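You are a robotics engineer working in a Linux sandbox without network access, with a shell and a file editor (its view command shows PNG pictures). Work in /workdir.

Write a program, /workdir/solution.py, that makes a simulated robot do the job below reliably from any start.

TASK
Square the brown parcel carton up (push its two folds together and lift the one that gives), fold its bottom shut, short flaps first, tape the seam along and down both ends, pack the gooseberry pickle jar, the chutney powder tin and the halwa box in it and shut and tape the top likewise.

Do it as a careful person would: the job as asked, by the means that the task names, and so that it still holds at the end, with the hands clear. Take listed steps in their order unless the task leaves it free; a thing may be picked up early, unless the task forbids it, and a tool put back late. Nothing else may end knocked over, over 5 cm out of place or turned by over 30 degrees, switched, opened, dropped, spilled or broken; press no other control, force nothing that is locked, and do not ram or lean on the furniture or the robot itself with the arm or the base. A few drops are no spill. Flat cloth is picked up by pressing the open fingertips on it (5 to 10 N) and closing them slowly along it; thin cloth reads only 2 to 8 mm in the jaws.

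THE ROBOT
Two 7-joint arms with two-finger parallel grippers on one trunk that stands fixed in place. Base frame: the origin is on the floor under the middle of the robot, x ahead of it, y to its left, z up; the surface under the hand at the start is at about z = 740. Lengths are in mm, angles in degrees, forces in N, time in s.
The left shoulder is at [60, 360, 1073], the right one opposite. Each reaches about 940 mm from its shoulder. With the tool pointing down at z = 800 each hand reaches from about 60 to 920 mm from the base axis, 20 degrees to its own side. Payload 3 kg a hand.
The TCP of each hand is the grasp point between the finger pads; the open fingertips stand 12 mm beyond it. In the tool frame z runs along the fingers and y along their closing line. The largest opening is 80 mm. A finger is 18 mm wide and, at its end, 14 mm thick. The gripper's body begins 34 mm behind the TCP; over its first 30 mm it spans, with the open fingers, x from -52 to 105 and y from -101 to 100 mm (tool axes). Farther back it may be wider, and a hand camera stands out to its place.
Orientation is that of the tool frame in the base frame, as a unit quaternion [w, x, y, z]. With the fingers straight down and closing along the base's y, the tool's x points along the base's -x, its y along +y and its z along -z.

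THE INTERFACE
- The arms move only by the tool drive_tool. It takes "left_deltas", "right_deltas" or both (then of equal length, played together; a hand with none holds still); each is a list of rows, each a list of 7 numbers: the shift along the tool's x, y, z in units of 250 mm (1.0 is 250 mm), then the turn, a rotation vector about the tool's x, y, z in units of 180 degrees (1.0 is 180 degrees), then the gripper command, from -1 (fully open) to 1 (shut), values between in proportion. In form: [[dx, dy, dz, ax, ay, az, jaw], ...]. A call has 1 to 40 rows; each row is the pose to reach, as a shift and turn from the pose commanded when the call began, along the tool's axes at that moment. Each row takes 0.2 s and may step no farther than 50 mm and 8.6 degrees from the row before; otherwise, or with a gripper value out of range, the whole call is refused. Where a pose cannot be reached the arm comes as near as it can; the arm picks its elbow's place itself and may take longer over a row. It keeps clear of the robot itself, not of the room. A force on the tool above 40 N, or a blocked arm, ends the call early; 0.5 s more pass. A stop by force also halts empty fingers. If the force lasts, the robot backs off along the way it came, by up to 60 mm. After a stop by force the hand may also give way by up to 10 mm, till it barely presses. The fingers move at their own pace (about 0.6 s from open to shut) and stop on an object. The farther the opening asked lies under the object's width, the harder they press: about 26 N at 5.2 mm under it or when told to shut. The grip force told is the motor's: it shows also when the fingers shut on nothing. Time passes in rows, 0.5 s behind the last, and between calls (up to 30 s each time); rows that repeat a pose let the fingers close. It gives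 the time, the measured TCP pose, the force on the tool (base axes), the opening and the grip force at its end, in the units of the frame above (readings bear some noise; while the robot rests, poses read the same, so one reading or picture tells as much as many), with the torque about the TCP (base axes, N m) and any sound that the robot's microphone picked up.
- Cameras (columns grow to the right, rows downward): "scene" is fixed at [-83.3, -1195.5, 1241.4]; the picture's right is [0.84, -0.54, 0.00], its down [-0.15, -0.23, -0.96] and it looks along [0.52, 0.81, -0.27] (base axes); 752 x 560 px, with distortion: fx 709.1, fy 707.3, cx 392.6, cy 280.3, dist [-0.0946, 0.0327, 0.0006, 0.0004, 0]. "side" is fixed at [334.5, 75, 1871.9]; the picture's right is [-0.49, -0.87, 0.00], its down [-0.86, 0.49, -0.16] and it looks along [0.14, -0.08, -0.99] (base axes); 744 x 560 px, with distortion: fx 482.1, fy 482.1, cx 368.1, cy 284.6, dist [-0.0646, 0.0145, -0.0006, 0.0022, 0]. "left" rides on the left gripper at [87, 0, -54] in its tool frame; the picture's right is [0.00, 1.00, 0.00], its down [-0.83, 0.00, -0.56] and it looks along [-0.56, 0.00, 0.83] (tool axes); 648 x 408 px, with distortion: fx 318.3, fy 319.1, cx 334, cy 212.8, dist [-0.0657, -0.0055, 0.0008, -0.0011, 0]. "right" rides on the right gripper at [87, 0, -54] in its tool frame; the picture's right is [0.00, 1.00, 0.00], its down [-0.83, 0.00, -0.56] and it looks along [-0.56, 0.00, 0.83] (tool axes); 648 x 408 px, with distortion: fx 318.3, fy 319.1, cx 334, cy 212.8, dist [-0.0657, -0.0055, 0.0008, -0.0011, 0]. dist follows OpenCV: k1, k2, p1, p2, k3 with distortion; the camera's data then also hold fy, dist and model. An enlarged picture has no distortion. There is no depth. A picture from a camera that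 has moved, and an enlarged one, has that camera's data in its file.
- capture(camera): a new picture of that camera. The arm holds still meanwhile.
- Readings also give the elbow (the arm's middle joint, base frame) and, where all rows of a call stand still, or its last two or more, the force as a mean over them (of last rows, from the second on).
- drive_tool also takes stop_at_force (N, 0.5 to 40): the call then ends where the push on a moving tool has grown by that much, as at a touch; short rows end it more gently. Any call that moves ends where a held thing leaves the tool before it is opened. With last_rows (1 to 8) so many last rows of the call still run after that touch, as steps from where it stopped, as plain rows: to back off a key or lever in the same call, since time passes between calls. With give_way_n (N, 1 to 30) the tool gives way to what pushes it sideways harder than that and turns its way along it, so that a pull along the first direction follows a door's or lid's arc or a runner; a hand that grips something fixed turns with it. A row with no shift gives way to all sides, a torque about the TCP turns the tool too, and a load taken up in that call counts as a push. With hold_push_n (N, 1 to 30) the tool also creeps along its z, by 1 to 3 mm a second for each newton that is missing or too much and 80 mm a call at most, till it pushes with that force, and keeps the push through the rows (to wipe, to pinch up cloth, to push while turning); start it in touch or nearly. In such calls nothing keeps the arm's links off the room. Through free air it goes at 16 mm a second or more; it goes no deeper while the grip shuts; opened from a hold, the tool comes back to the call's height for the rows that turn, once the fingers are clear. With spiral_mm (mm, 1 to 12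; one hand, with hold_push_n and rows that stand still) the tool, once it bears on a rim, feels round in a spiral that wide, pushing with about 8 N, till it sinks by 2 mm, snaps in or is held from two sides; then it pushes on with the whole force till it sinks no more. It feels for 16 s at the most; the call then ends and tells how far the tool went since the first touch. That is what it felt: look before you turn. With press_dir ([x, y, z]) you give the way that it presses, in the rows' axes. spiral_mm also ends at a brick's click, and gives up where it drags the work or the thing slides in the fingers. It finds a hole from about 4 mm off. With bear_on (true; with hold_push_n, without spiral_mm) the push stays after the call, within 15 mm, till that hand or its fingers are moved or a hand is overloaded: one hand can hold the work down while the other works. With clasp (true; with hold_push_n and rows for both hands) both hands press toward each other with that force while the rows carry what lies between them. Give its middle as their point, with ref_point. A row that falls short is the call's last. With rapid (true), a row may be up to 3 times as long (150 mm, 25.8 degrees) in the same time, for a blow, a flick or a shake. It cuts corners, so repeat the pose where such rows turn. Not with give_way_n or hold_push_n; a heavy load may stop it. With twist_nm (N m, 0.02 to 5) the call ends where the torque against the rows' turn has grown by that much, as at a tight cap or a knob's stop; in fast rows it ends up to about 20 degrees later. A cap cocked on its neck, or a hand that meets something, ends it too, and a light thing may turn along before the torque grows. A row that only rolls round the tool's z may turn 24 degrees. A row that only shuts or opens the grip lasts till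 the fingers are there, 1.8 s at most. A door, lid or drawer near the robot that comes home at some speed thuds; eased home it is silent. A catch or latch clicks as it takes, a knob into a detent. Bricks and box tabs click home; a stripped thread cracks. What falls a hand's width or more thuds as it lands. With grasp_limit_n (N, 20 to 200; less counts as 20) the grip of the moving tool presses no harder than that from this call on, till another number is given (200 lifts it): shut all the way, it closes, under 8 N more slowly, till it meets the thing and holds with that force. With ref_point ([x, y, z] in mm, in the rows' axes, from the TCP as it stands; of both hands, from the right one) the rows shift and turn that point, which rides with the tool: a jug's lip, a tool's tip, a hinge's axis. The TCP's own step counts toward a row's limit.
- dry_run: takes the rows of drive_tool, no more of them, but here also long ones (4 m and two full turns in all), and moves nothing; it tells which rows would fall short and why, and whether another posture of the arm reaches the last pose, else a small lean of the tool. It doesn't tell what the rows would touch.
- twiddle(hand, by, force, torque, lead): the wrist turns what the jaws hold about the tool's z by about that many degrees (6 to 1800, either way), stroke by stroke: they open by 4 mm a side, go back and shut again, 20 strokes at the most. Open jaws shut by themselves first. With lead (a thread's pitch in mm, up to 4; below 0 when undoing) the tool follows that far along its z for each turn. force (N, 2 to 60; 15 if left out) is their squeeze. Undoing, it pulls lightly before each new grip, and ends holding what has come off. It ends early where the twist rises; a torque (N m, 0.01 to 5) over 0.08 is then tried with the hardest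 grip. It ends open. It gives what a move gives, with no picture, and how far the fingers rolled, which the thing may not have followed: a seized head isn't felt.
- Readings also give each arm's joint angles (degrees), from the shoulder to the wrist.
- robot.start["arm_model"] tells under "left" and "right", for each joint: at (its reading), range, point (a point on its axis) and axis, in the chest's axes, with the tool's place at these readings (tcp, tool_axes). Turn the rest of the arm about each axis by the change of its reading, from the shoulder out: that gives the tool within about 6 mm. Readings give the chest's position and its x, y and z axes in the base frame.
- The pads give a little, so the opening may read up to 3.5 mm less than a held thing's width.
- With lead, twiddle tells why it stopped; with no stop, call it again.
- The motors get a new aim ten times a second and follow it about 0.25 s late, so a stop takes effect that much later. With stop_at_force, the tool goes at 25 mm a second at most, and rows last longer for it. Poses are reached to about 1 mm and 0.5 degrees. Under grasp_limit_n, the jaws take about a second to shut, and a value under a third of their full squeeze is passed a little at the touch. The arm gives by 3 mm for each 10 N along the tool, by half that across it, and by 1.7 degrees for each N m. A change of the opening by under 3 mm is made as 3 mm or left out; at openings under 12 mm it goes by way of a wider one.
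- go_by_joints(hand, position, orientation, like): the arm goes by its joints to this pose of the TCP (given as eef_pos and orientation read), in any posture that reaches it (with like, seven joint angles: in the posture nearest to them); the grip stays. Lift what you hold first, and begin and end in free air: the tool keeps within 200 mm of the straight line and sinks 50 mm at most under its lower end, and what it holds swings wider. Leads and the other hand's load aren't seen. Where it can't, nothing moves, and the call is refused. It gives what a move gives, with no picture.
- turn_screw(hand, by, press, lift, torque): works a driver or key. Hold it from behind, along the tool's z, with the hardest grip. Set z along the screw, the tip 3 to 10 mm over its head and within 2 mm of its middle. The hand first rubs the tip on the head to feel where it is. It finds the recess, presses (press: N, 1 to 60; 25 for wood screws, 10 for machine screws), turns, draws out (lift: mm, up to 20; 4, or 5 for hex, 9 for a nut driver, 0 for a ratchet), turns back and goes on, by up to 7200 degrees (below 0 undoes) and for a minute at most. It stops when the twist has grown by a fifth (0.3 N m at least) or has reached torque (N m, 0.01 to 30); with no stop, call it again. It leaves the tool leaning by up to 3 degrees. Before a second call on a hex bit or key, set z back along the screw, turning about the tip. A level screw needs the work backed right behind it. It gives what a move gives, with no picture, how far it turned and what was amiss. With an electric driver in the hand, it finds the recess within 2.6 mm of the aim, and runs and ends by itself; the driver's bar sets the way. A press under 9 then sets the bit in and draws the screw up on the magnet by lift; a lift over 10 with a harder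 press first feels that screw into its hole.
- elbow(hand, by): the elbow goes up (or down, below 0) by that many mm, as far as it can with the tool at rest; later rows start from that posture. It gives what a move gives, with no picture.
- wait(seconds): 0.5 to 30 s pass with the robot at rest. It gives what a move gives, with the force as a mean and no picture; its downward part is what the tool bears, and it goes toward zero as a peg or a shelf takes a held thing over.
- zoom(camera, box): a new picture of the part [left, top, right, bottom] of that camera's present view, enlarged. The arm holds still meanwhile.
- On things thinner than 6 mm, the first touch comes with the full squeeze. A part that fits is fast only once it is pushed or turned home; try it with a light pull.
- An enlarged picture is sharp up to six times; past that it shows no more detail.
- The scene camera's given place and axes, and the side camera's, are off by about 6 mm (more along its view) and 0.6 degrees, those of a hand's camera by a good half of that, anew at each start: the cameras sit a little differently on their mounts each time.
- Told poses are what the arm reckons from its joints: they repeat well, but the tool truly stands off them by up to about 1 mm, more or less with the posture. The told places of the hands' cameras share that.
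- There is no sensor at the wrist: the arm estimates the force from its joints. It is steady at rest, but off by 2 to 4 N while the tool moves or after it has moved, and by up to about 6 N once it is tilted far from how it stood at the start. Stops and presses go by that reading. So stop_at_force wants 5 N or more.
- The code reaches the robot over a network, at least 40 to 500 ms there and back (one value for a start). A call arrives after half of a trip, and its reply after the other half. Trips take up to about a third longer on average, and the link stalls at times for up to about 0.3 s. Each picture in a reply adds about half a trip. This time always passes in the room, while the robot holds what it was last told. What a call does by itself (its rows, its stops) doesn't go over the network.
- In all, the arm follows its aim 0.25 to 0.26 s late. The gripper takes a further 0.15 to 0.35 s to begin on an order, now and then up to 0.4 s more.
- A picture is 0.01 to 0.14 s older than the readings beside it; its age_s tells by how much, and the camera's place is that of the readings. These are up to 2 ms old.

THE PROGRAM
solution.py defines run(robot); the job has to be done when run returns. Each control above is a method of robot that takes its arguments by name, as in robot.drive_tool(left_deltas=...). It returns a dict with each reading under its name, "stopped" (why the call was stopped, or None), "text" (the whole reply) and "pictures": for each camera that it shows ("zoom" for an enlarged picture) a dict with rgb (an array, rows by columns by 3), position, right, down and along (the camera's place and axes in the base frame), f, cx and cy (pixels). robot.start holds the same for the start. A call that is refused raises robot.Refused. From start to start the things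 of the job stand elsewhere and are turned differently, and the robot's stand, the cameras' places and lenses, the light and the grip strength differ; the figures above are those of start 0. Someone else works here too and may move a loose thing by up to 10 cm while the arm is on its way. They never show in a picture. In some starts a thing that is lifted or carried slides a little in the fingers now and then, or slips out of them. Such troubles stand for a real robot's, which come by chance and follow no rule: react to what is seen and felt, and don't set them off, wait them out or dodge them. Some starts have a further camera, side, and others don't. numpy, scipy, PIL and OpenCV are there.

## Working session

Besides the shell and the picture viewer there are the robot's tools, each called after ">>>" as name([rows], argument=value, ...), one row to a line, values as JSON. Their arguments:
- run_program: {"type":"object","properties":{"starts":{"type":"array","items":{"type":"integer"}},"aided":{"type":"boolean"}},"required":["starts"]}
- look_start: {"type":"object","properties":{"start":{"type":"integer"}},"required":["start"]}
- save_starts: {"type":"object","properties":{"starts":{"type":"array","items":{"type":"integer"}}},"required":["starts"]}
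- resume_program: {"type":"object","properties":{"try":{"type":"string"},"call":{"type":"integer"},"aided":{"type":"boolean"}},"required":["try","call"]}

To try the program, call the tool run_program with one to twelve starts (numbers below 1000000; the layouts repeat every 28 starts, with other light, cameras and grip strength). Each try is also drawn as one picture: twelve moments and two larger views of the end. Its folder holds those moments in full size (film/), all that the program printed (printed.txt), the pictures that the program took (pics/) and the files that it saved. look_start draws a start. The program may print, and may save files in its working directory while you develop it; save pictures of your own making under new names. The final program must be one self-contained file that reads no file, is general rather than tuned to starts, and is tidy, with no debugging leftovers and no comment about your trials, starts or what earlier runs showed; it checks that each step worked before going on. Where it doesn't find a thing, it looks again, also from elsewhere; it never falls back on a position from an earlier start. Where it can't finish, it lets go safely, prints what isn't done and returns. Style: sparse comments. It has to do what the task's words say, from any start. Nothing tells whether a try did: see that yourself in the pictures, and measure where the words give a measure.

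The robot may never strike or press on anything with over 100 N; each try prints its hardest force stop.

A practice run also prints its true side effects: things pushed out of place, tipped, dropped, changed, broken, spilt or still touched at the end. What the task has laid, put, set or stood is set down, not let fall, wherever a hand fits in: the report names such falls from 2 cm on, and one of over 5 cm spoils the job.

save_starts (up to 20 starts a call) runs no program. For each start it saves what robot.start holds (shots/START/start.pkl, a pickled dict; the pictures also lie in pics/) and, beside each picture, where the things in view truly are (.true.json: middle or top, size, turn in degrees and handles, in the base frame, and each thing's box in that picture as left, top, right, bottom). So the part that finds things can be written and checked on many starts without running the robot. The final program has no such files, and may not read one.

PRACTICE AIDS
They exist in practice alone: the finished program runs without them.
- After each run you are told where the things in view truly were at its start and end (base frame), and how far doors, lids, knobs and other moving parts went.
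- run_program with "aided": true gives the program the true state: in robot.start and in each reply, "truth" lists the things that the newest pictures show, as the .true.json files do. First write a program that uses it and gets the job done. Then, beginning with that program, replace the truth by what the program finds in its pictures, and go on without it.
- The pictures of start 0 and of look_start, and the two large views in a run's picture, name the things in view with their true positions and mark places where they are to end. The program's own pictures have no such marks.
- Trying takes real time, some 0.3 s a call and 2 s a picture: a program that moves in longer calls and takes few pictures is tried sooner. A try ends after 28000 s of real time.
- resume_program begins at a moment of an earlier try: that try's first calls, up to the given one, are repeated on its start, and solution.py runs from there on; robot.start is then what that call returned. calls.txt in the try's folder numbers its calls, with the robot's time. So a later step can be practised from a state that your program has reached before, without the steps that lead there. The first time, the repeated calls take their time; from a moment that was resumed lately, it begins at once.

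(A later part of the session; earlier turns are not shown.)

View /workdir/view/a.png

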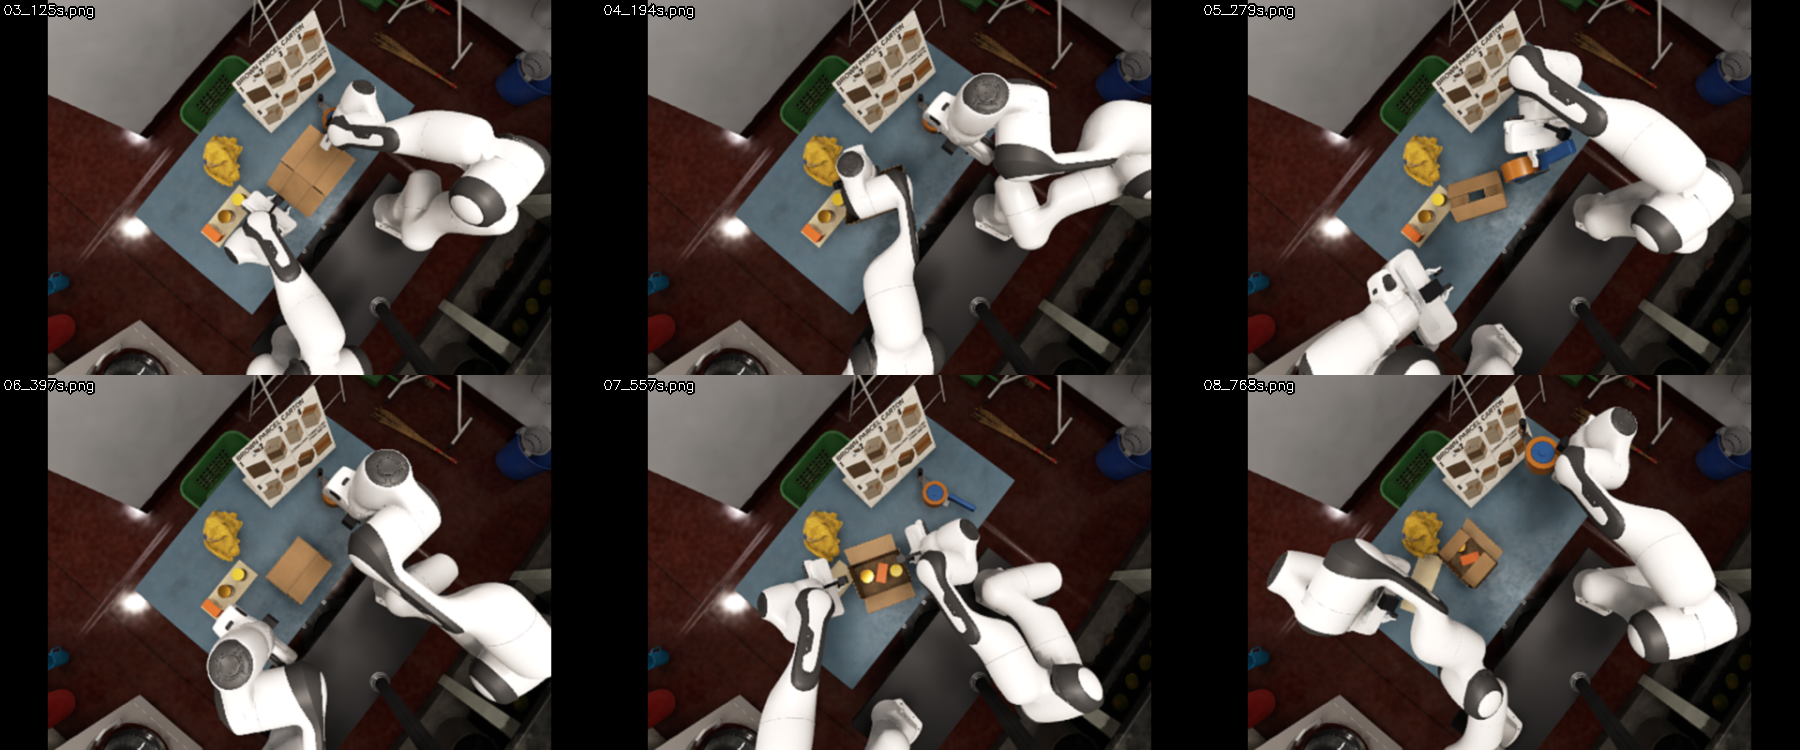

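```bash
cd /workdir; wc -l p/*.py; cat p/00_base.py p/10_arm.py
```

```text
  109 p/00_base.py
   93 p/10_arm.py
   65 p/15_ground.py
  284 p/20_rig.py
   94 p/30_poses.py
  232 p/35_ways.py
   86 p/38_models.py
  328 p/40_eyes.py
  112 p/45_layout.py
  315 p/50_job.py
 1718 total
"""Erect a flat carton, tape its bottom, pack three items and tape its top.

Carton axes: e runs along its length (to the robot's right), n across it (away from the robot).
Lengths are in mm, angles in degrees. A hand pose is (position, rotation matrix[, opening]).
"""
import contextlib
import dataclasses
import functools
import itertools
import math
import re

import cv2
import numpy as np
from scipy.ndimage import gaussian_filter1d, map_coordinates
from scipy.optimize import least_squares
from scipy.spatial.transform import Rotation

TABLE = 740.0
HANDS = ('left', 'right')
SIDE = {'left': -1, 'right': 1}


class Failed(Exception):
    """A step could not be done."""


# ---------------------------------------------------------------- geometry

def V(*a):
    return np.array(a, float)


def sind(a):
    return math.sin(math.radians(a))


def cosd(a):
    return math.cos(math.radians(a))


def wrap(a, period=360):
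    return (a + period / 2) % period - period / 2


def unit(v):
    return np.asarray(v, float) / np.linalg.norm(v)


def heading(a):
    return V(cosd(a), sind(a), 0)


def azimuth(v):
    return math.degrees(math.atan2(v[1], v[0]))


def rot(axis, deg):
    return cv2.Rodrigues(unit(axis) * math.radians(deg))[0]


def rotvec(R):
    return Rotation.from_matrix(R).as_rotvec()


def frame(z, x):
    """Tool axes with the fingers along z and the camera towards x."""
    z = unit(z)
    x = unit(x - z * (x @ z))
    return np.column_stack([x, np.cross(z, x), z])


def tip_at(point, R, x=0.0, y=0.0):
    """Hand pose that puts the point (x, y) of the fingertips' end face at point."""
    return point - R @ V(x, y, 12), R


def shifted(pose, by):
    return (pose[0] + by, *pose[1:])


def between(a, b, rows):
    turn = rotvec(a[1].T @ b[1])
    return [(a[0] + (b[0] - a[0]) * t, a[1] @ cv2.Rodrigues(turn * t)[0]) for t in np.arange(1, rows + 1) / rows]


def row_count(a, b, step, turn):
    angle = math.degrees(np.linalg.norm(rotvec(a[1].T @ b[1])))
    return max(1, math.ceil(np.linalg.norm(b[0] - a[0]) / step), math.ceil(angle / turn))


X, Y, UP = np.eye(3)
DOWN = frame(-UP, -X)


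class Spot:
    """A place and heading on the table."""

    def __init__(self, x, y, yaw):
        self.c, self.yaw = V(x, y, TABLE), yaw
        self.e, self.n = heading(yaw), heading(yaw + 90)

    def at(self, s=0.0, n=0.0, z=0.0):
        return self.c + self.e * s + self.n * n + UP * z

    def moved(self, s=0.0, n=0.0):
        return Spot(*self.at(s, n)[:2], self.yaw)


# ---------------------------------------------------------------- arms

STRETCHED = 27.0  # elbow angle of the longest reach
LINKS = 21  # spheres around an arm's links

# Solids are modelled as rows of spheres (x, y, z, radius).
HAND = np.array([(0, y, z, 9) for y in (-32, 0, 32) for z in (3, -12, -27)]
                + [(0, y, z, 22) for y in np.linspace(-80, 80, 7) for z in (-55, -80)]
                + [(-36, 0, -66, 19), (89, 0, -69, 21), (62, 0, -82, 10), (45, 0, -95, 10)]
                + [(0, 0, z, 46) for z in (-125, -160, -210, -245)], float)
GUN = np.array([(-68, 28, 22, 55), (-118, -8, 38, 30), (-164, -33, 53, 20), (72, 0, -24, 16), (105, 0, -34, 16)], float)


def placed(solid, pose):
    return np.column_stack([solid[:, :3] @ pose[1].T + pose[0], solid[:, 3]])


def gap(a, b):
    return float((np.linalg.norm(a[:, None, :3] - b[None, :, :3], axis=2) - a[:, None, 3] - b[None, :, 3]).min())


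class Arm:
    """Kinematics of one arm, used to choose postures."""

    def __init__(self, start, hand):
        model, chest = start['arm_model'][hand], np.array(start['chest axes'], float).T
        origin = np.array(start['chest position'], float)
        self.side, self.zero = SIDE[hand], np.array(model['at'], float)
        self.low, self.high = np.array(model['range'], float).T
        self.low[3] = max(self.low[3], STRETCHED)
        self.points = np.array(model['point'], float) @ chest.T + origin
        self.axes = np.array([unit(chest @ a) for a in np.array(model['axis'], float)])
        self.tcp = chest @ np.array(model['tcp'], float) + origin
        self.tool = Rotation.from_matrix(chest @ np.array(model['tool_axes'], float).T).as_matrix()
        self.skew = np.array([np.cross(np.eye(3), a) for a in self.axes])

    def forward(self, q):
        a = np.radians(q - self.zero)[:, None, None]
        turns = np.eye(3) + np.sin(a) * self.skew + (1 - np.cos(a)) * (self.skew @ self.skew)
        R, t, points, axes = np.eye(3), np.zeros(3), np.empty((7, 3)), np.empty((7, 3))
        for i in range(7):
            points[i], axes[i] = R @ self.points[i] + t, R @ self.axes[i]
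            R = R @ turns[i]
            t = points[i] - R @ self.points[i]
        return R @ self.tcp + t, R @ self.tool, points, axes

    def solve(self, q, pose, relax=2, steps=20):
        """Joint angles near q for the pose, and their distance from the limits (below 0: not reached)."""
        for i in range(relax + steps):
            p, R, points, axes = self.forward(q)
            miss = np.r_[(pose[0] - p) / 300, cv2.Rodrigues(pose[1] @ R.T)[0][:, 0]]
            if i >= relax and np.linalg.norm(miss) < 2e-3:
                return q, float(np.minimum(q - self.low, self.high - q).min())
            J = np.vstack([np.cross(axes, p - points).T / 300, axes.T])
            inverse = J.T @ np.linalg.inv(J @ J.T + 1e-4 * np.eye(6))
            move = inverse @ miss
            if i < relax:
                inward = -0.06 * ((2 * q - self.low - self.high) / (self.high - self.low)) ** 5
                move += inward - inverse @ (J @ inward)
            move *= min(1.0, 0.35 / max(1e-9, abs(move).max()))
            q = np.clip(q + np.degrees(move), self.low, self.high)
        return q, -100 * float(np.linalg.norm(miss))

    def follow(self, q, way):
        """Postures along the way, and the smallest margin met."""
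        q, worst = self.solve(np.array(q, float), way[0], steps=60)
        postures = [q]
        for a, b in zip(way, way[1:]):
            for pose in between(a, b, row_count(a, b, 70, 20)):
                q, margin = self.solve(q, pose)
                worst = min(worst, margin)
            postures.append(q)
        return postures, worst

    def keeps_close(self, q, route):
        """Whether a straight move of the joints to the route's end stays near the route, and the tool near a straight line."""
        line = np.linspace(q, route[-1], len(route) + 1)
        path, wanted = (np.array([self.forward(q)[0] for q in qs]) for qs in (line, route))
        chord = np.linspace(path[0], path[-1], 20)
        return (np.linalg.norm(path[1:] - wanted, axis=1).max() < 50 and path[:, 2].min() > chord[:, 2].min() - 30
                and np.linalg.norm(path[:, None] - chord, axis=2).min(1).max() < 150)

    def body(self, q):
        """Spheres around the links and, after these, around the hand."""
        p, R, points, axes = self.forward(q)
        shoulder, elbow, wrist = points[0], points[3], points[4]
        upper, fore, across = unit(points[2] - shoulder), axes[4] * np.sign(axes[4] @ (wrist - elbow)), axes[5] * self.side
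        links = ([(*(shoulder - UP * k), 65) for k in (0, 100, 200)] + [(*(shoulder + axes[1] * k), 58) for k in (-75, 75)]
                 + [(*(shoulder + upper * k), 58) for k in (110, 170, 230)] + [(*(elbow + axes[3] * k), 55) for k in (-58, 0, 58)]
                 + [(*(wrist - fore * k + across * out), r) for k, out, r in (
                     (320, 0, 54), (265, 0, 54), (220, 0, 54), (180, 50, 42), (140, 80, 28), (100, 88, 28), (55, 95, 28),
                     (0, 30, 50), (0, 82, 50), (0, -5, 45))])
        return np.vstack([links, placed(HAND, (p, R))])
```

```bash
cd /workdir; cat p/15_ground.py p/20_rig.py
```

```text
# ---------------------------------------------------------------- table map

def rectangle(spot, s, n):
    return np.array([spot.at(a, b) for a, b in ((s[0], n[0]), (s[1], n[0]), (s[1], n[1]), (s[0], n[1]))])


def circle(middle, radius):
    return np.array([middle + radius * heading(a) for a in range(0, 360, 15)])


def dotted(outline, z=0.0):
    """Points along a closed outline, as spheres without a radius."""
    points = np.vstack([np.linspace(a, b, 2 + int(np.linalg.norm(b - a) / 20)) for a, b in zip(outline, np.roll(outline, 1, 0))])
    return np.column_stack([points + UP * z, np.zeros(len(points))])


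def gun_outlines(spot):
    head = np.vstack([circle(spot.at(36.5, 11), 53), circle(spot.at(141, -50), 13), spot.at(-21, -30), spot.at(150, -10)])
    return [cv2.convexHull(head[:, :2].astype(np.float32))[:, 0], rectangle(spot, (-153, -21), (-30, -5))]


class Ground:
    """Map of the table top and of what stands on it."""
    CELL, CORNER, SHAPE = 4.0, V(100, -900), (260, 400)

    def __init__(self):
        self.things, self.table = {}, None

    def points(self):
        cells = np.stack(np.indices(self.SHAPE), -1)
        return np.dstack([self.CORNER + cells * self.CELL, np.full(self.SHAPE, TABLE)])

    def look_up(self, field, points):
        cells = np.clip(np.rint((points[:, :2] - self.CORNER) / self.CELL).astype(int), 0, np.array(self.SHAPE) - 1)
        return field[cells[:, 0], cells[:, 1]]

    def fill(self, outlines):
        mask = np.zeros(self.SHAPE, np.uint8)
        for outline in outlines:
            cells = (outline[:, :2] - self.CORNER) / self.CELL
            cv2.fillPoly(mask, [np.rint(cells[:, ::-1] * 16).astype(np.int32)], 1, shift=4)
        return mask > 0

    def distance(self, mask):
        """Distance of each cell from the masked area, negative within it."""
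        outside, inside = (cv2.distanceTransform(m.astype(np.uint8), cv2.DIST_L2, 5) for m in (~mask, mask))
        return np.minimum(outside - inside, 500) * self.CELL

    def mark(self, name, top, outlines):
        self.things[name] = top, self.distance(self.fill(outlines))

    def clearance(self, solid, ignore=()):
        least = 1000.0
        for name, (top, field) in self.things.items():
            if name not in ignore:
                aside, above = self.look_up(field, solid), solid[:, 2] - TABLE - top
                apart = np.where((aside > 0) & (above > 0), np.hypot(aside, above), np.maximum(aside, above))
                least = min(least, float((apart - solid[:, 3]).min()))
        return least

    def support(self, points):
        """How far the points lie within the table's edges."""
        return float(-self.look_up(self.table, points).max())


# ---------------------------------------------------------------- motion

class Blocked(Failed):
    """A move ended early."""


class Refused(Blocked):
    """A move was not begun."""


class Slipped(Blocked):
    """What a hand held has left it."""


def key(left=None, right=None, step=45, turn=8):
    """One waypoint of a way; a hand without a pose holds still. step and turn set the speed."""
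    return {'left': left, 'right': right, 'step': step, 'turn': turn}


def pair(pose_of, step=45, turn=8):
    return key(pose_of(-1), pose_of(1), step, turn)


def jaws(pose, opening):
    return pose[0], pose[1], opening


def tracks(way):
    """The poses of each hand that the way uses, in step with each other and closely spaced."""
    poses = {h: [k[h] for k in way] for h in HANDS if any(k[h] for k in way)}
    for own in poses.values():
        for i, pose in enumerate(own):
            own[i] = pose or (own[i - 1] if i else next(p for p in own if p))
    out = {h: own[:1] for h, own in poses.items()}
    for i in range(1, len(way)):
        rows = max(row_count(own[i - 1], own[i], 50, 15) for own in poses.values())
        for h, own in poses.items():
            out[h] += between(own[i - 1], own[i], rows)
    return out


def unwound(turns):
    """The rotation vectors (in half turns), continued past a half turn without a jump."""
    out = turns[:1]
    for turn in turns[1:]:
        out.append(min((turn, turn - 2 * turn / (np.linalg.norm(turn) + 1e-9)), key=lambda t: np.linalg.norm(t - out[-1])))
    return out


def shortfall(text):
    """By how much, in mm, a reply says that poses are missed; a degree counts as 4 mm."""
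    return max((float(mm) + 4 * float(deg) for mm, deg in re.findall(r'short by ([\d.]+) mm and ([\d.]+)', text)), default=math.inf)


class Rig:
    """The robot, driven by hand poses in the base frame."""

    def __init__(self, robot, ground):
        self.robot, self.reply, self.ground = robot, robot.start, ground
        self.arms = {h: Arm(robot.start, h) for h in HANDS}
        self.aim = {h: jaws(self.pose(h), 80) for h in HANDS}
        self.load = dict.fromkeys(HANDS)
        self.heard = ''

    def pose(self, hand):
        w, x, y, z = self.reply[hand + '_orientation']
        return V(*self.reply[hand + '_eef_pos']), Rotation.from_quat([x, y, z, w]).as_matrix()

    def joints(self, hand):
        return V(*self.reply[hand + '_joint angles'])

    def opening(self, hand):
        return self.reply[hand + '_grip_width']

    def force(self, hand):
        return V(*self.reply[hand + '_ft_force'])

    def send(self, control, **arguments):
        try:
            self.reply = getattr(self.robot, control)(**arguments)
        except self.robot.Refused as refusal:
            raise Refused(str(refusal)) from None
        self.heard += ' '.join(line for line in self.reply['text'].split('\n') if line.startswith('heard'))

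    def hears(self, sound, way, **options):
        """Follow the way and tell whether the sound came meanwhile."""
        self.heard = ''
        self.follow(way, **options)
        return sound in self.heard

    def resume(self, hands):
        for h in hands:
            self.aim[h] = jaws(self.pose(h), self.aim[h][2])

    def follow(self, way, **options):
        """Drive along the way. Returns False if stop_at_force ended it."""
        rows = {h: [] for h in HANDS if any(k[h] for k in way)}
        at = {h: self.aim[h] for h in rows}
        for k in way:
            to = {h: (*k[h], at[h][2])[:3] if k[h] else at[h] for h in rows}
            count = max(row_count(at[h], to[h], k['step'], k['turn']) for h in rows)
            for h in rows:
                rows[h] += [jaws(pose, to[h][2]) for pose in between(at[h], to[h], count)]
            at = to
        total = max(map(len, rows.values()), default=0)
        return all(self.drive({h: own[i:i + 40] for h, own in rows.items()}, options) for i in range(0, total, 40))

    def deltas(self, rows):
        deltas = {}
        for h, own in rows.items():
            origin, axes, _ = self.aim[h]
            turns = unwound([rotvec(axes.T @ R) / math.pi for _, R, _ in own])
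            deltas[h + '_deltas'] = [[*(axes.T @ (p - origin) / 250).tolist(), *turn.tolist(), 1 - w / 40] for (p, _, w), turn in zip(own, turns)]
        return deltas

    def drive(self, rows, options):
        self.send('drive_tool', **self.deltas(rows), **options)
        self.aim.update({h: own[-1] for h, own in rows.items()})
        why, short = self.reply['stopped'], 'out of reach' in self.reply['text']
        if short or 'hold_push_n' in options:
            self.resume(rows)
        if short and shortfall(self.reply['text']) > 20:
            why = why or 'a pose is out of reach'
        if not why:
            return True
        self.resume(rows)
        if 'stop_at_force' in options and 'limit' not in why and 'force' in why:
            return False
        raise (Slipped if 'left the tool' in why else Blocked)(why)

    def solid(self, hand, q):
        body = self.arms[hand].body(q)
        if self.load[hand] is None:
            return body
        return np.vstack([body, placed(self.load[hand], self.arms[hand].forward(q))])

    def room(self, hand, postures):
        """How near the arm's links come to the table and what stands on it."""
        links = np.vstack([self.arms[hand].body(q)[11:LINKS] for q in postures])
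        return min(self.ground.clearance(links), (links[:, 2] - links[:, 3]).min() - TABLE - 20)

    def neutral(self, hand, pose):
        """The pose; or, at its place, one that lets an empty hand make a wide turn to it the right way round."""
        wide = self.load[hand] is None and np.linalg.norm(rotvec(self.aim[hand][1].T @ pose[1])) > 2
        return pose[0], DOWN if wide else pose[1]

    def postures(self, hand, track):
        """Ways for the arm to follow the track, best first: (worth, postures, whether it needs a change of posture)."""
        arm, now = self.arms[hand], self.joints(hand)
        lead, lead_margin = arm.follow(now, [self.pose(hand), self.neutral(hand, track[0]), track[0]])
        starts, middle = [(lead[-1], False)] * (lead_margin > 0), len(track) // 2
        seeds = V(0, 0, 20, 120, 0, 70, -20) + np.random.default_rng(1).normal(size=(24, 7)) * V(40, 35, 40, 20, 60, 25, 90)
        for seed in seeds:
            q, margin = arm.solve(np.clip(seed, arm.low, arm.high), track[middle], relax=25, steps=40)
            if margin > 0:
                q, margin = arm.solve(arm.follow(q, track[middle::-1])[0][-1], track[0], relax=6)
                if margin > 0 and all(abs(q - other).max() > 12 for other, _ in starts):
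                    starts.append((q, True))
        found = []
        for q, change in starts:
            qs, margin = arm.follow(q, track)
            effort = change * (6 + 0.01 * abs(q - now).sum()) + 0.02 * (abs(q[0]) + abs(q[2]))
            found.append((min(margin, self.room(hand, qs) / 3, 22) - effort, qs, change))
        return sorted(found, key=lambda f: -f[0])[:6]

    def plan(self, way, failed):
        """The changes of posture, by hand, that suit the way best, keep the arms apart and avoid the failed sets."""
        choices = {h: [(worth, qs[0], change, [self.solid(h, q) for q in qs]) for worth, qs, change in self.postures(h, track)]
                   for h, track in tracks(way).items()}

        def worth(chosen):
            own = [choice[0] for choice in chosen.values()]
            if len(own) > 1:
                apart = min(min(gap(a[:LINKS], b), gap(a, b[:LINKS])) for a, b in zip(chosen['left'][3], chosen['right'][3]))
                own.append(min(apart - 25, 40) / 2)
            return min(own) + 0.1 * sum(own) - 30 * sum(all(abs(chosen[h][1] - q).max() < 10 for h, q in bad.items()) for bad in failed)

        sets = [dict(zip(choices, chosen)) for chosen in itertools.product(*choices.values())]
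        if not sets:
            raise Blocked('no posture reaches the work')
        return {h: choice[1] for h, choice in max(sets, key=worth).items() if choice[2]}

    def make_way(self, hand, postures):
        """Move the other hand aside while the arm would come near it in these postures."""
        other, solids = HANDS[hand == 'left'], [self.solid(hand, q) for q in postures]
        for x, aside in ((420, 450), (380, 580), (300, 700)):
            p, R, _ = self.aim[other]
            if -SIDE[other] * p[1] < aside - 10 and min(gap(solid, self.solid(other, self.joints(other))) for solid in solids) < 60:
                self.follow([key(**{other: (V(x, -SIDE[other] * aside, max(p[2], TABLE + 400)), R)})])

    def change_posture(self, hand, posture):
        """Go to the posture by the joints, in legs along a route that stays high."""
        arm, now = self.arms[hand], self.joints(hand)
        posture = np.clip(posture, arm.low + 14, arm.high - 14)

        def legs(via):
            return np.vstack([np.linspace(a, b, 2 + int(abs(b - a).max() / 15))[1:] for a, b in ((now, via), (via, posture))])

        def worth(via):
            moving = np.vstack([self.solid(hand, q)[LINKS - 3:] for q in legs(via)])
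            room = min(self.ground.clearance(moving), (moving[:, 2] - moving[:, 3]).min() - TABLE - 130, moving[:, 0].min() - 180)
            return min(room, 60) - 0.1 * np.linalg.norm(via - middle)

        middle = (now + posture) / 2
        noise = np.random.default_rng(1).normal(size=(30, 7)) * V(20, 20, 20, 20, 30, 30, 10)
        route = legs(max(np.clip(np.vstack([middle, middle + noise]), arm.low + 18, arm.high - 18), key=worth))
        self.make_way(hand, route)
        while len(route):
            count = next(n for n in range(len(route), 0, -1) if n == 1 or arm.keeps_close(self.joints(hand), route[:n]))
            p, R = arm.forward(route[count - 1])[:2]
            x, y, z, w = Rotation.from_matrix(R).as_quat().tolist()
            self.send('go_by_joints', hand=hand, position=p.tolist(), orientation=[w, x, y, z], like=route[count - 1].tolist())
            self.resume([hand])
            if self.reply['stopped']:
                raise Blocked(self.reply['stopped'])
            route = route[count:]

    def faults(self, lead, way, tolerance):
        """The sets of present postures at the way's start, by hand, in which the lead and the way cannot be followed."""
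        track, start = tracks(lead + way), len(next(iter(tracks(lead + way[:1]).values())))
        postures = {h: self.arms[h].follow(self.joints(h), [self.pose(h)] + own)[0][1:] for h, own in track.items()}
        if len(track) == 1:
            self.make_way(*next(iter(postures.items())))
        chosen = np.unique(np.linspace(0, len(next(iter(track.values()))) - 1, 40).round().astype(int))
        text = self.rehearse({h: [own[i] for i in chosen] for h, own in track.items()})
        if shortfall(text) < tolerance:
            text = ''
        if 'other arm' in text:
            return [{h: postures[h][start - 1] for h in track}]
        return [{h: postures[h][start - 1]} for h in track if f'{h} hand would fall short' in text or self.room(h, postures[h]) < 5]

    def rehearse(self, rows):
        """What the robot says about the rows, or about as many of them as it takes."""
        try:
            return self.robot.dry_run(**self.deltas({h: [jaws(pose, 80) for pose in own] for h, own in rows.items()}))['text']
        except self.robot.Refused:
            count = len(next(iter(rows.values()))) * 4 // 5
            return self.rehearse({h: own[:count] for h, own in rows.items()}) if count else ''

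    def enter(self, way, spot):
        """Bring the hands to the way's start, in fit postures and by way of high poses on their own sides of the spot."""
        outer, failed = {}, []
        self.resume(HANDS)
        for h, ((p, R, *_), *_) in tracks(way).items():
            y = spot.c[1] - SIDE[h] * max(190, SIDE[h] * (spot.c[1] - p[1]))
            hanging = 0 if self.load[h] is None else -(self.load[h][:, :3] @ R[2] - self.load[h][:, 3]).min()
            outer[h] = V(np.clip(p[0], 350, 520), y, max(p[2], TABLE + max(350, 265 + hanging))), R
        way = [key(**outer), key(**{h: next(k[h] for k in way if k[h]) for h in outer})] + way
        for tolerance in (0, 0, 0, 8, 14, 20):
            lead = [key(**{h: self.neutral(h, pose) for h, pose in outer.items()})]
            faults = self.faults(lead, way, tolerance)
            if not faults:
                return self.follow(lead + way[:2])
            failed += faults
            for h, posture in self.plan(way, failed).items():
                try:
                    self.change_posture(h, posture)
                except Refused:
                    failed.append({h: posture})
        raise Blocked('no posture suits the work')

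    def withdraw(self):
        """Let go of everything but a load, back off, rise and uncross the arms."""
        self.resume(HANDS)
        loose, back, high = {}, {}, {}
        apart = unit((self.aim['right'][0] - self.aim['left'][0]) * V(1, 1, 0)) * all(p[2] < TABLE + 250 for p, _, _ in self.aim.values())
        for h, (p, R, _) in self.aim.items():
            if self.opening(h) < 10:
                self.load[h] = None
            empty = self.load[h] is None
            loose[h] = p + apart * SIDE[h] * 15 * empty, R, min(80, self.opening(h) + 14) * empty
            back[h] = loose[h][0] - R[:, 2] * 40 * empty * (p[2] < TABLE + 250), R
            high[h] = V(*back[h][0][:2], max(back[h][0][2], TABLE + (270 if empty else 420))), R
        way = [key(**loose, step=6)] * 3 + [key(**back, step=15), key(**high, step=30)]
        p, R = high['left']
        if p[1] < high['right'][0][1] + 150:
            way += [key((V(min(p[0], 330), y, p[2]), R)) for y in (p[1], 300)]
        for stretch in (way[:4], way[4:5], way[5:]):
            with contextlib.suppress(Blocked):
                self.follow(stretch)
```

```bash
cd /workdir; cat p/30_poses.py p/35_ways.py
```

```text
# ---------------------------------------------------------------- hand poses

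def heel_pose(tube, s, z, lean):
    """Left fingertips against the left fold of the lying carton."""
    R = frame(tube.e * sind(lean) - UP * cosd(lean), tube.e)
    return tip_at(tube.at(s, 0, z + 18 * sind(lean)), R, 9)


def fold_pose(tube, s, z):
    """Right fingertips against the right fold of the lying carton."""
    return tip_at(tube.at(s, 0, z), frame(-UP, -tube.e), 9)


def straddle_pose(tube, angle, dz, lean, ds=0.0):
    """Right hand with one finger on the lying carton's upper wall and one beside its corner."""
    R = frame(-tube.e * sind(lean) - UP * cosd(lean), -tube.n)
    return tip_at(tube.at(50 + 140 * cosd(angle) + ds, 0, 7 + 140 * sind(angle) + dz), R, 0, 28)


def crease_pose(box, side, hinge, inset, dz, slope, aside):
    """Fingertips on a short flap, inset from its hinge."""
    R = frame(-side * box.e * cosd(slope) - UP * sind(slope), UP)
    return tip_at(box.at(side * (101.7 - inset), side * aside, hinge + dz), R, -9)


def keeper_pose(box, z, n=-28.0, lean=0.0):
    """Left hand with one finger on each short flap."""
    return tip_at(box.at(0, n, z), frame(box.n * sind(lean) - UP * cosd(lean), -box.n))


def flap_pose(box, side, hinge, angle, reach, lean, x, back=0.0):
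    """The fingers touch a long flap that is folded in by angle, reach from its hinge, at x and back from their ends."""
    R = frame(-side * box.n * sind(lean) - UP * cosd(lean), side * box.n)
    inset, z = reach * sind(angle) - 1.8 * cosd(angle), reach * cosd(angle) + 1.8 * sind(angle)
    return tip_at(box.at(0, side * (71.7 - inset), hinge + z) + R[:, 2] * back, R, x)


def spread_pose(box, side, angle, out=0.0, dz=0.0):
    """Fingertips on the inner face of a long top flap that is folded out by angle."""
    lean = np.interp(angle, [10, 65], [24, 6])
    R = frame(-side * box.n * sind(lean) - UP * cosd(lean), side * box.n)
    edge, back = (9, 14) if angle < 90 + lean else (-9, 30)
    slope = max(lean, angle)
    n = 71.7 + 70 * sind(angle) - back * sind(slope) - 1.8 * cosd(angle) + out
    z = 103 + 70 * cosd(angle) - back * cosd(slope) + 1.8 * sind(angle) + dz
    return tip_at(box.at(0, side * n, z), R, edge)


def seam_pose(box, s, z, lean=0.0, n=0.0):
    """Left hand with one finger on each long flap."""
    return tip_at(box.at(s, n, z), frame(box.e * sind(lean) - UP * cosd(lean), box.e))


def clasp_pose(box, side, tilt, lift=0.0, squeeze=0.0):
    """Fingertips on an end wall of the upturned carton, which has rolled away by tilt."""
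    roll, up = rot(box.e, -tilt), rot(box.e, 50) @ UP
    R = frame(-side * box.e * cosd(12) - up * sind(12), up)
    middle = box.at(0, 0, 87 * cosd(tilt) + 73.3 * sind(tilt) + lift)
    return middle + roll @ (side * box.e * (103.5 - squeeze) - box.n * 38 + UP * 58 - R @ V(9, 0, 12)), roll @ R


def nudge_pose(box, side, squeeze, z):
    """Open fingertips against an end wall."""
    return tip_at(box.at(side * (103.5 - squeeze), 0, z), frame(-side * box.e * cosd(66) - UP * sind(66), UP), 9)


@dataclasses.dataclass
class Hold:
    """How the gun sits in the hand: the fingers' tilt against the roll's axis, and the roller's place along and above them."""
    tilt: float = 18.4
    along: float = 173.0
    above: float = 0.0

    @property
    def tool(self):
        return frame(V(sind(self.tilt), 0, -cosd(self.tilt)), -X)

    @property
    def roller(self):
        return V(self.along, -33, self.above)

    def place(self, pose):
        """The roller's middle and the gun's axes with the hand at this pose."""
        axes = pose[1] @ self.tool.T
        return pose[0] + axes @ self.roller, axes


def roller_pose(box, hold, s, z, pitch, n=0.0):
    """Right hand holding the gun with its roller across the seam; pitch 0 has the handle above the roller."""
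    x = -UP * cosd(pitch) - box.e * sind(pitch)
    gun = np.column_stack([x, np.cross(box.n, x), box.n])
    return box.at(s, n, z) - gun @ hold.roller, gun @ hold.tool




# ---------------------------------------------------------------- ways

def dragging_way(route):
    """The right fingertips press on the flat carton and slide it along the route: (approach, slide, retreat)."""
    def on(spot, z, step=45, turn=8):
        return key(right=jaws(tip_at(spot.at(70, 0, z), frame(-UP, -spot.n)), 80), step=step, turn=turn)

    return ([on(route[0], 120), on(route[0], 26), on(route[0], 14, 4)],
            [on(spot, 14, 14, 3) for spot in route[:1] * 8 + route], [on(route[-1], 120)])


def opening_way(tube):
    """Both hands push the folds together and the right one lifts its fold."""
    def lifted(angle, shift):
        squeeze, lean = np.interp(angle, [8, 20], [6, 4]), np.clip(angle - 30, 8, 50)
        level = angle - math.degrees(18 * (sind(lean) - sind(8)) / 200)
        return key(heel_pose(tube, shift + squeeze - 100, np.interp(angle, [12, 26, 38], [0, 1.5, 4]), lean),
                   fold_pose(tube, shift - squeeze + 100 + 140 * cosd(level), 140 * sind(level) + np.interp(level, [2, 30, 90], [3, 4.5, 3])))

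    def beside(out, left, right, step):
        return key(jaws(heel_pose(tube, -100 - out, left, 8), 50), jaws(fold_pose(tube, 240 + out, right), 50), step)

    way = [beside(12, 120, 120, 45), beside(12, 18, 18, 45), beside(12, 4, 8, 7), beside(12, 0, 6.5, 1.5), beside(1, 0, 6.5, 6), beside(-6, 0, 8, 2.5)]
    way += [lifted(a, np.interp(a, [30, 70], [0, 60])) for a in np.linspace(4, 88, 35)]
    way += [lifted(a, 60) for a in np.linspace(85, 42, 13)]
    left, right = shifted(way[-1]['left'], -20 * tube.e), shifted(way[-1]['right'], 25 * tube.e)
    return way + [key(left, right, 9), key(shifted(left, UP * 250), shifted(right, UP * 170))]


def bending_way(tube, angle):
    """The right hand takes the raised corner on past square, so that the folds lose their set."""
    def behind(spot, a, out=0.0, z=3.5):
        return jaws(heel_pose(spot, min(-87, 13 * cosd(a) / sind(a) - 102) - out, z, 50), 50)

    way = [key(behind(tube, angle, 14, 140), jaws(straddle_pose(tube, angle, 80, 20, 12), 56)),
           key(behind(tube, angle, 14, 8), straddle_pose(tube, angle, 15, 20, 12)),
           key(behind(tube, angle, 3), straddle_pose(tube, angle, 4, 20, 12), 7)]
    for a in np.linspace(angle, 84, 20):
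        moved = tube.moved(np.interp(a, [angle + 8, 84], [0, 75]))
        way.append(key(behind(moved, a), straddle_pose(moved, a, np.interp(a, [angle, 78, 84], [4, 3, 2]), 20, np.interp(a, [50, 70], [-3, 0]))))
    heel = way[-1]['left']
    way += [key(right=straddle_pose(moved, a, dz, 20), step=1.3) for a, dz in ((86, -1), *[(88, -6.5)] * 8)]
    way += [key(shifted(heel, tube.e * s + UP * z)) for s, z in ((-30, 10), (-60, 220), (-260, 260))]
    way += [key(right=straddle_pose(moved, a, np.interp(a, [90, 120], [-6.5, -2.5]), np.interp(a, [90, 110], [20, 0])))
            for a in np.linspace(91, 131, 15)]
    way += [key(right=straddle_pose(moved, a, np.interp(a, [60, 105, 120], [3, -3, -2]), 0)) for a in np.linspace(128, 60, 21)]
    return way + [key(right=straddle_pose(moved, 60, 150, 0))]


def sliding_way(tube, angle, by):
    """The right fingers push the lying carton to the left by its upper corner, which yields at first."""
    def at(s, dz, step):
        return key(right=jaws(fold_pose(tube, 102 + 140 * cosd(angle) + s, 140 * sind(angle) + dz), 80), step=step)

    return [at(25, 120, 45), at(25, -15, 30), at(-by - 45, -15, 12), at(20 - by, 0, 12), at(20 - by, 120, 45)]


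def standing_way(tube, angle, goal, foot):
    """The left hand takes the lying carton by its upper near flap and stands it at goal."""
    height, start = 140 * sind(angle) + 7, tube.at(70 * cosd(angle))

    def grip(tilt, bend, t, lift, slide):
        turn = rot(UP, t * wrap(goal.yaw - tube.yaw)) @ rot(-tube.e, tilt)
        middle = start + (goal.c - start) * t + tube.n * slide + UP * (foot * sind(tilt) + height / 2 * cosd(tilt) + lift)
        along = rot(-tube.e, bend) @ tube.n
        return middle + turn @ (UP * (height / 2 - 1.7) - tube.n * 51 - along * 48), turn @ frame(along, -tube.e)

    carry = [grip(8 + 82 * t, 27 * (1 - t), t, np.interp(t, [0, .3, 1], [0, 12, 15]), 9 * (1 - t)) for t in np.linspace(0, 1, 19)]
    around = grip(0, 0, 0, 0, 0)[0], carry[0][1]
    before, down = shifted(around, UP * 5 - tube.n * 55), shifted(carry[-1], -15 * UP)
    way = [key(jaws(shifted(before, UP * 130), 80)), key(before), key(around, step=20), key(jaws(around, 40)),
           key(jaws(carry[0], 30), step=8), key(jaws(carry[0], 0))]
    way += [key(pose, step=25) for pose in carry[1:]] + [key(down, step=4), key(jaws(down, 40))]
    return way + [key(shifted(down, UP * z - goal.e * s), step=30) for s, z in ((15, 30), (70, 90))]


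def creasing_way(box, shut):
    """Both hands fold the short flaps in: (approach, press, retreat).

    Until its bottom is shut the carton is skewed, and a finger of each hand stands beside a long flap to keep it from spinning.
    """
    hinge, reach, low, aside, opening = (99, 22, 30, 0, 0) if shut else (168, 28, 18, 44, 64)

    def at(inset, dz, slope, step=45):
        return pair(lambda side: jaws(crease_pose(box, side, hinge, inset, dz, slope, aside), opening), step)

    return ([at(-32, 120, 55), at(-32, 35, 37), at(-12, 35, 30, 10), at(0, 35, low + 4, 6), at(12, 32, low + 2, 6), at(reach - 4, 26, low, 6)],
            [at(reach, 16, low, 5), at(reach, -8, low, 5)],
            [at(reach - 4, 30, low, 12), at(-5, 45, 30, 15), at(-32, 120, 55)])


def folding_way(box, hinge, spread):
    """The left hand keeps the short flaps down while the right folds the far flap, then folds the near one."""
    def push(side, lean):
        def at(angle, reach, lean, x, back=0, out=0, dz=0):
            return jaws(shifted(flap_pose(box, side, hinge + 4, angle, reach, lean, x, back), side * box.n * out + UP * dz), 30)

        if spread:
            before = [at(-75, 70, 15, -9, 14, 14, 130), at(-75, 70, 15, -9, 14, 14), at(-50, 70, 15, -9, 14), at(-25, 70, 15, -9, 14),
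                      at(-8, 70, 25, -9, 2), at(10, 70, lean, -3)]
        else:
            before = [at(0, 70, lean, 3, 0, 30, 70), at(0, 70, lean, 3, 0, 22), at(0, 70, lean, 3), at(15, 70, lean, 0)]
        stroke = [at(30, 70, lean, -2), at(45, 70, lean, -3), at(60, 46, lean, 9), at(75, 35, lean, 9), at(90, 28, lean, 9, dz=-4)]
        return before[:2], before[2:] + stroke, [at(60, 35, lean, 9), at(40, 45, lean, -9, 0, 20, 90)]

    def keeper(z, n=-28):
        return jaws(keeper_pose(box, hinge + z, n, 6), 80)

    far, near = push(1, 40), push(-1, 38)
    way = [key(keeper(110), far[0][0]), key(keeper(48)), key(keeper(-8), step=12), key(right=far[0][1])]
    way += [key(right=pose, step=9, turn=4) for pose in far[1]]
    way += [key(keeper(40), step=20), key(keeper(95, -45))] + [key(pose) for pose in near[0]]
    way += [key(pose, step=9, turn=4) for pose in near[1] + near[1][-1:] * 15]
    return way + [key(near[2][0], far[2][0], 12), key(near[2][1], far[2][1], 30)]


def gun_pose(gun, lift=0.0, hold=Hold()):
    """Right hand holding the gun where it lies on its side."""
    return gun.at(144 - hold.along, -17.5, 29 - hold.above + lift), rot(UP, gun.yaw) @ hold.tool


def over_gun(gun):
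    return key(right=jaws(gun_pose(gun.moved(-60), 220, Hold(0)), 60))


def gripping_way(gun):
    """The fingers slide along the handle up to the roll, which then keeps the gun from swivelling: (grip, lift)."""
    def at(s, lift, opening, step=45):
        return key(right=jaws(gun_pose(gun.moved(s), lift), opening), step=step)

    return ([at(-16, 55, 60), at(-16, 0, 60, 12), *[at(-16, 0, 30)] * 4, at(4, 0, 30, 4), at(4, 0, 0)],
            [at(4, 30, 0, 8), at(0, 330, 0, 25)])


WALL_DEPTHS = (10, 26, 42)  # where the tape is pressed onto an end wall, below the edge


def taping_way(box, top, hold):
    """The left hand holds the flaps while the gun goes up one end, along the seam and down the other, in stages."""
    def roller(s, z, pitch, step=45, turn=8, n=0):
        return key(right=roller_pose(box, hold, s, top + z, pitch, n), step=step, turn=turn)

    def holder(s, z, n=0, step=45, opening=54):
        return key(jaws(seam_pose(box, s, top + z, 12 * (s < 0), n), opening), step=step)

    passing, facing = np.interp(box.c[0], [450, 590], [-70, -170]), heading(box.yaw + 15)
    showing = roller(130, 90, 30, n=passing)['right']
    watching = showing[0] - facing * 200 + UP * 110, frame(facing * sind(35) - UP * cosd(35), -facing), 76
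    # The fingers close as they descend, so that they keep their places on the turning flaps.
    landing = [holder(70, 44 * cosd(a) - 1, 0, 3, 144 - 88 * sind(a)) for a in range(50, 91, 8)]
    return {
        'show': [key(watching, showing)],
        'hold': [holder(-400, 300 - top, -200), roller(-150, 90, 20, n=passing), roller(-150, -43, 20, 30), holder(-200, 180, -260),
                 holder(20, 100, -180, 45, 76), holder(40, 58, -90, 45, 76),
                 holder(40, 52, 0, 25, 76), holder(70, 34, 0, 10, 76), *landing, holder(70, -5, 0, 3)],
        **{('near', z): [roller(-150, -z, 20, 15), roller(-101, -z, 4, turn=17), roller(-101, -z, 4), roller(-125, -z, 12)]
           for z in WALL_DEPTHS[::-1]},
        'over': [roller(-120, 18, 14, 12), roller(-96, 18, 10, 12), roller(-96, 12, 10, 6)],
        'begin': [roller(-96, 10, 10), roller(-93, 10, 10, 1), roller(-70, 10, 8, 5)],
        'let go': [holder(70, 20, 0, 12), holder(70, 28, -110, 30), holder(-20, 50, -205)],
        'along': [roller(20, 10, 12, 5), roller(96, 10, 18, 5)],
        'round': [roller(104, 16, 25, 6), roller(120, 12, 50, 20), roller(122, -9, 82, 20),
                  holder(-70, 25, -130), holder(-70, 15, 0, 30), holder(-70, -5, 0, 5), roller(116, -9, 82, 6)],
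        **{('far', z): [roller(114, -z, 82, 4)] * 3 for z in WALL_DEPTHS},
        'cut': [roller(128, -43, 80, 8), roller(165, -40, 40, 12), roller(250, -35, 15, 12)],
        'clear': [holder(-70, 40, 0, 20), key(holder(-70, 200, -120)['left'], roller(250, 210 - top, 15)['right'])],
    }


def turning_way(box, goal):
    """Both hands turn the upturned carton to goal, clasp its ends and roll it onto its far side."""
    def along(t):
        return Spot(*(box.c + (goal.c - box.c) * t)[:2], box.yaw + wrap(goal.yaw - box.yaw) * t)

    def clasp(tilt, lift, squeeze, step=8):
        return pair(lambda side: jaws(clasp_pose(goal, side, tilt, lift, squeeze), 26), step, 5 if step < 20 else 8)

    def nudge(t, squeeze, z, step):
        return pair(lambda side: jaws(nudge_pose(along(t), side, squeeze, z), 70), step, 3)

    way = [nudge(0, -35, 270, 45), nudge(0, -20, 150, 45)] + [nudge(t, 0, 150, 9) for t in np.linspace(0, 1, 5)] + [nudge(1, -15, 150, 9)]
    way += [clasp(0, 0, -20, 45), clasp(0, 0, -3), clasp(0, 0, 4, 3)] + [clasp(tilt, 12, 4) for tilt in np.linspace(0, 90, 13)]
    return way + [clasp(90, 0, 4, 5), clasp(90, 0, -25, 15), clasp(90, 200, -50, 45)]


def spreading_way(box):
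    """Both hands bend the long top flaps outwards, out of the way of the packing."""
    def at(angle, out=0, dz=0, step=9):
        return pair(lambda side: jaws(spread_pose(box, side, angle, out, dz), 50), step)

    return ([at(0, 30, 90, 45), at(0, -18, 35, 45), at(0, -18, 15, 15), at(0, -8, 0, 15)]
            + [at(a) for a in (*range(0, 120, 10), 118, 100, 80, 60, 45)] + [at(45, 0, 130, 45)])


def item_pose(spot, z, lean):
    """Left hand over an item, its camera towards spot.e and leaning that way; at full stretch it also leans back."""
    away = spot.c - V(60, 360, TABLE)
    back = np.interp(np.linalg.norm(away) - 4 * lean, [770, 850], [0, 20])
    return spot.at(0, 0, z), rot(np.cross(away, UP), back) @ frame(-UP * cosd(lean) - spot.e * sind(lean), spot.e)


def packing_way(spot, top, width, goal, lean):
    """The left hand takes an item by its top and sets it into the carton: (take, carry, lower, leave)."""
    def at(place, z, step=45, turn=8):
        return key(item_pose(place, z, lean), step=step, turn=turn)

    z, release = (top - 3, 83) if lean else (top - 5, 67)
    return ([key(jaws(item_pose(spot, z + 170, lean), width + 20)), at(spot, z + 30), at(spot, z, 10), key(jaws(item_pose(spot, z, lean), 0))],
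            [at(spot, z + 20, 10), at(spot, 265, 30), at(goal, 265, 35, 6), at(goal, release + 75, 25)],
            [at(goal, release, 6)], [at(goal, release + 50, 15), at(goal, 265)])


def survey_key(x):
    """Both cameras look over the table."""
    return pair(lambda side: (V(x, -100 - side * 310, TABLE + 420), DOWN))


def near_key(spot):
    """Both cameras look at the spot slantwise."""
    return pair(lambda side: (spot.c + V(-150, -side * 150, 330), frame(-UP, heading(180 + side * 45))))


def ends_key(spot):
    """Each camera looks at an end wall of the standing carton."""
    return pair(lambda side: (spot.at(side * 215, 0, 300), frame(-UP * cosd(10) - side * spot.e * sind(10), side * spot.e)))


def perch_key(spot):
    """Both cameras look down at the spot, each from its own side."""
    return pair(lambda side: (spot.c + V(-83, -side * 190, 476), frame(-UP, -side * Y)))
```

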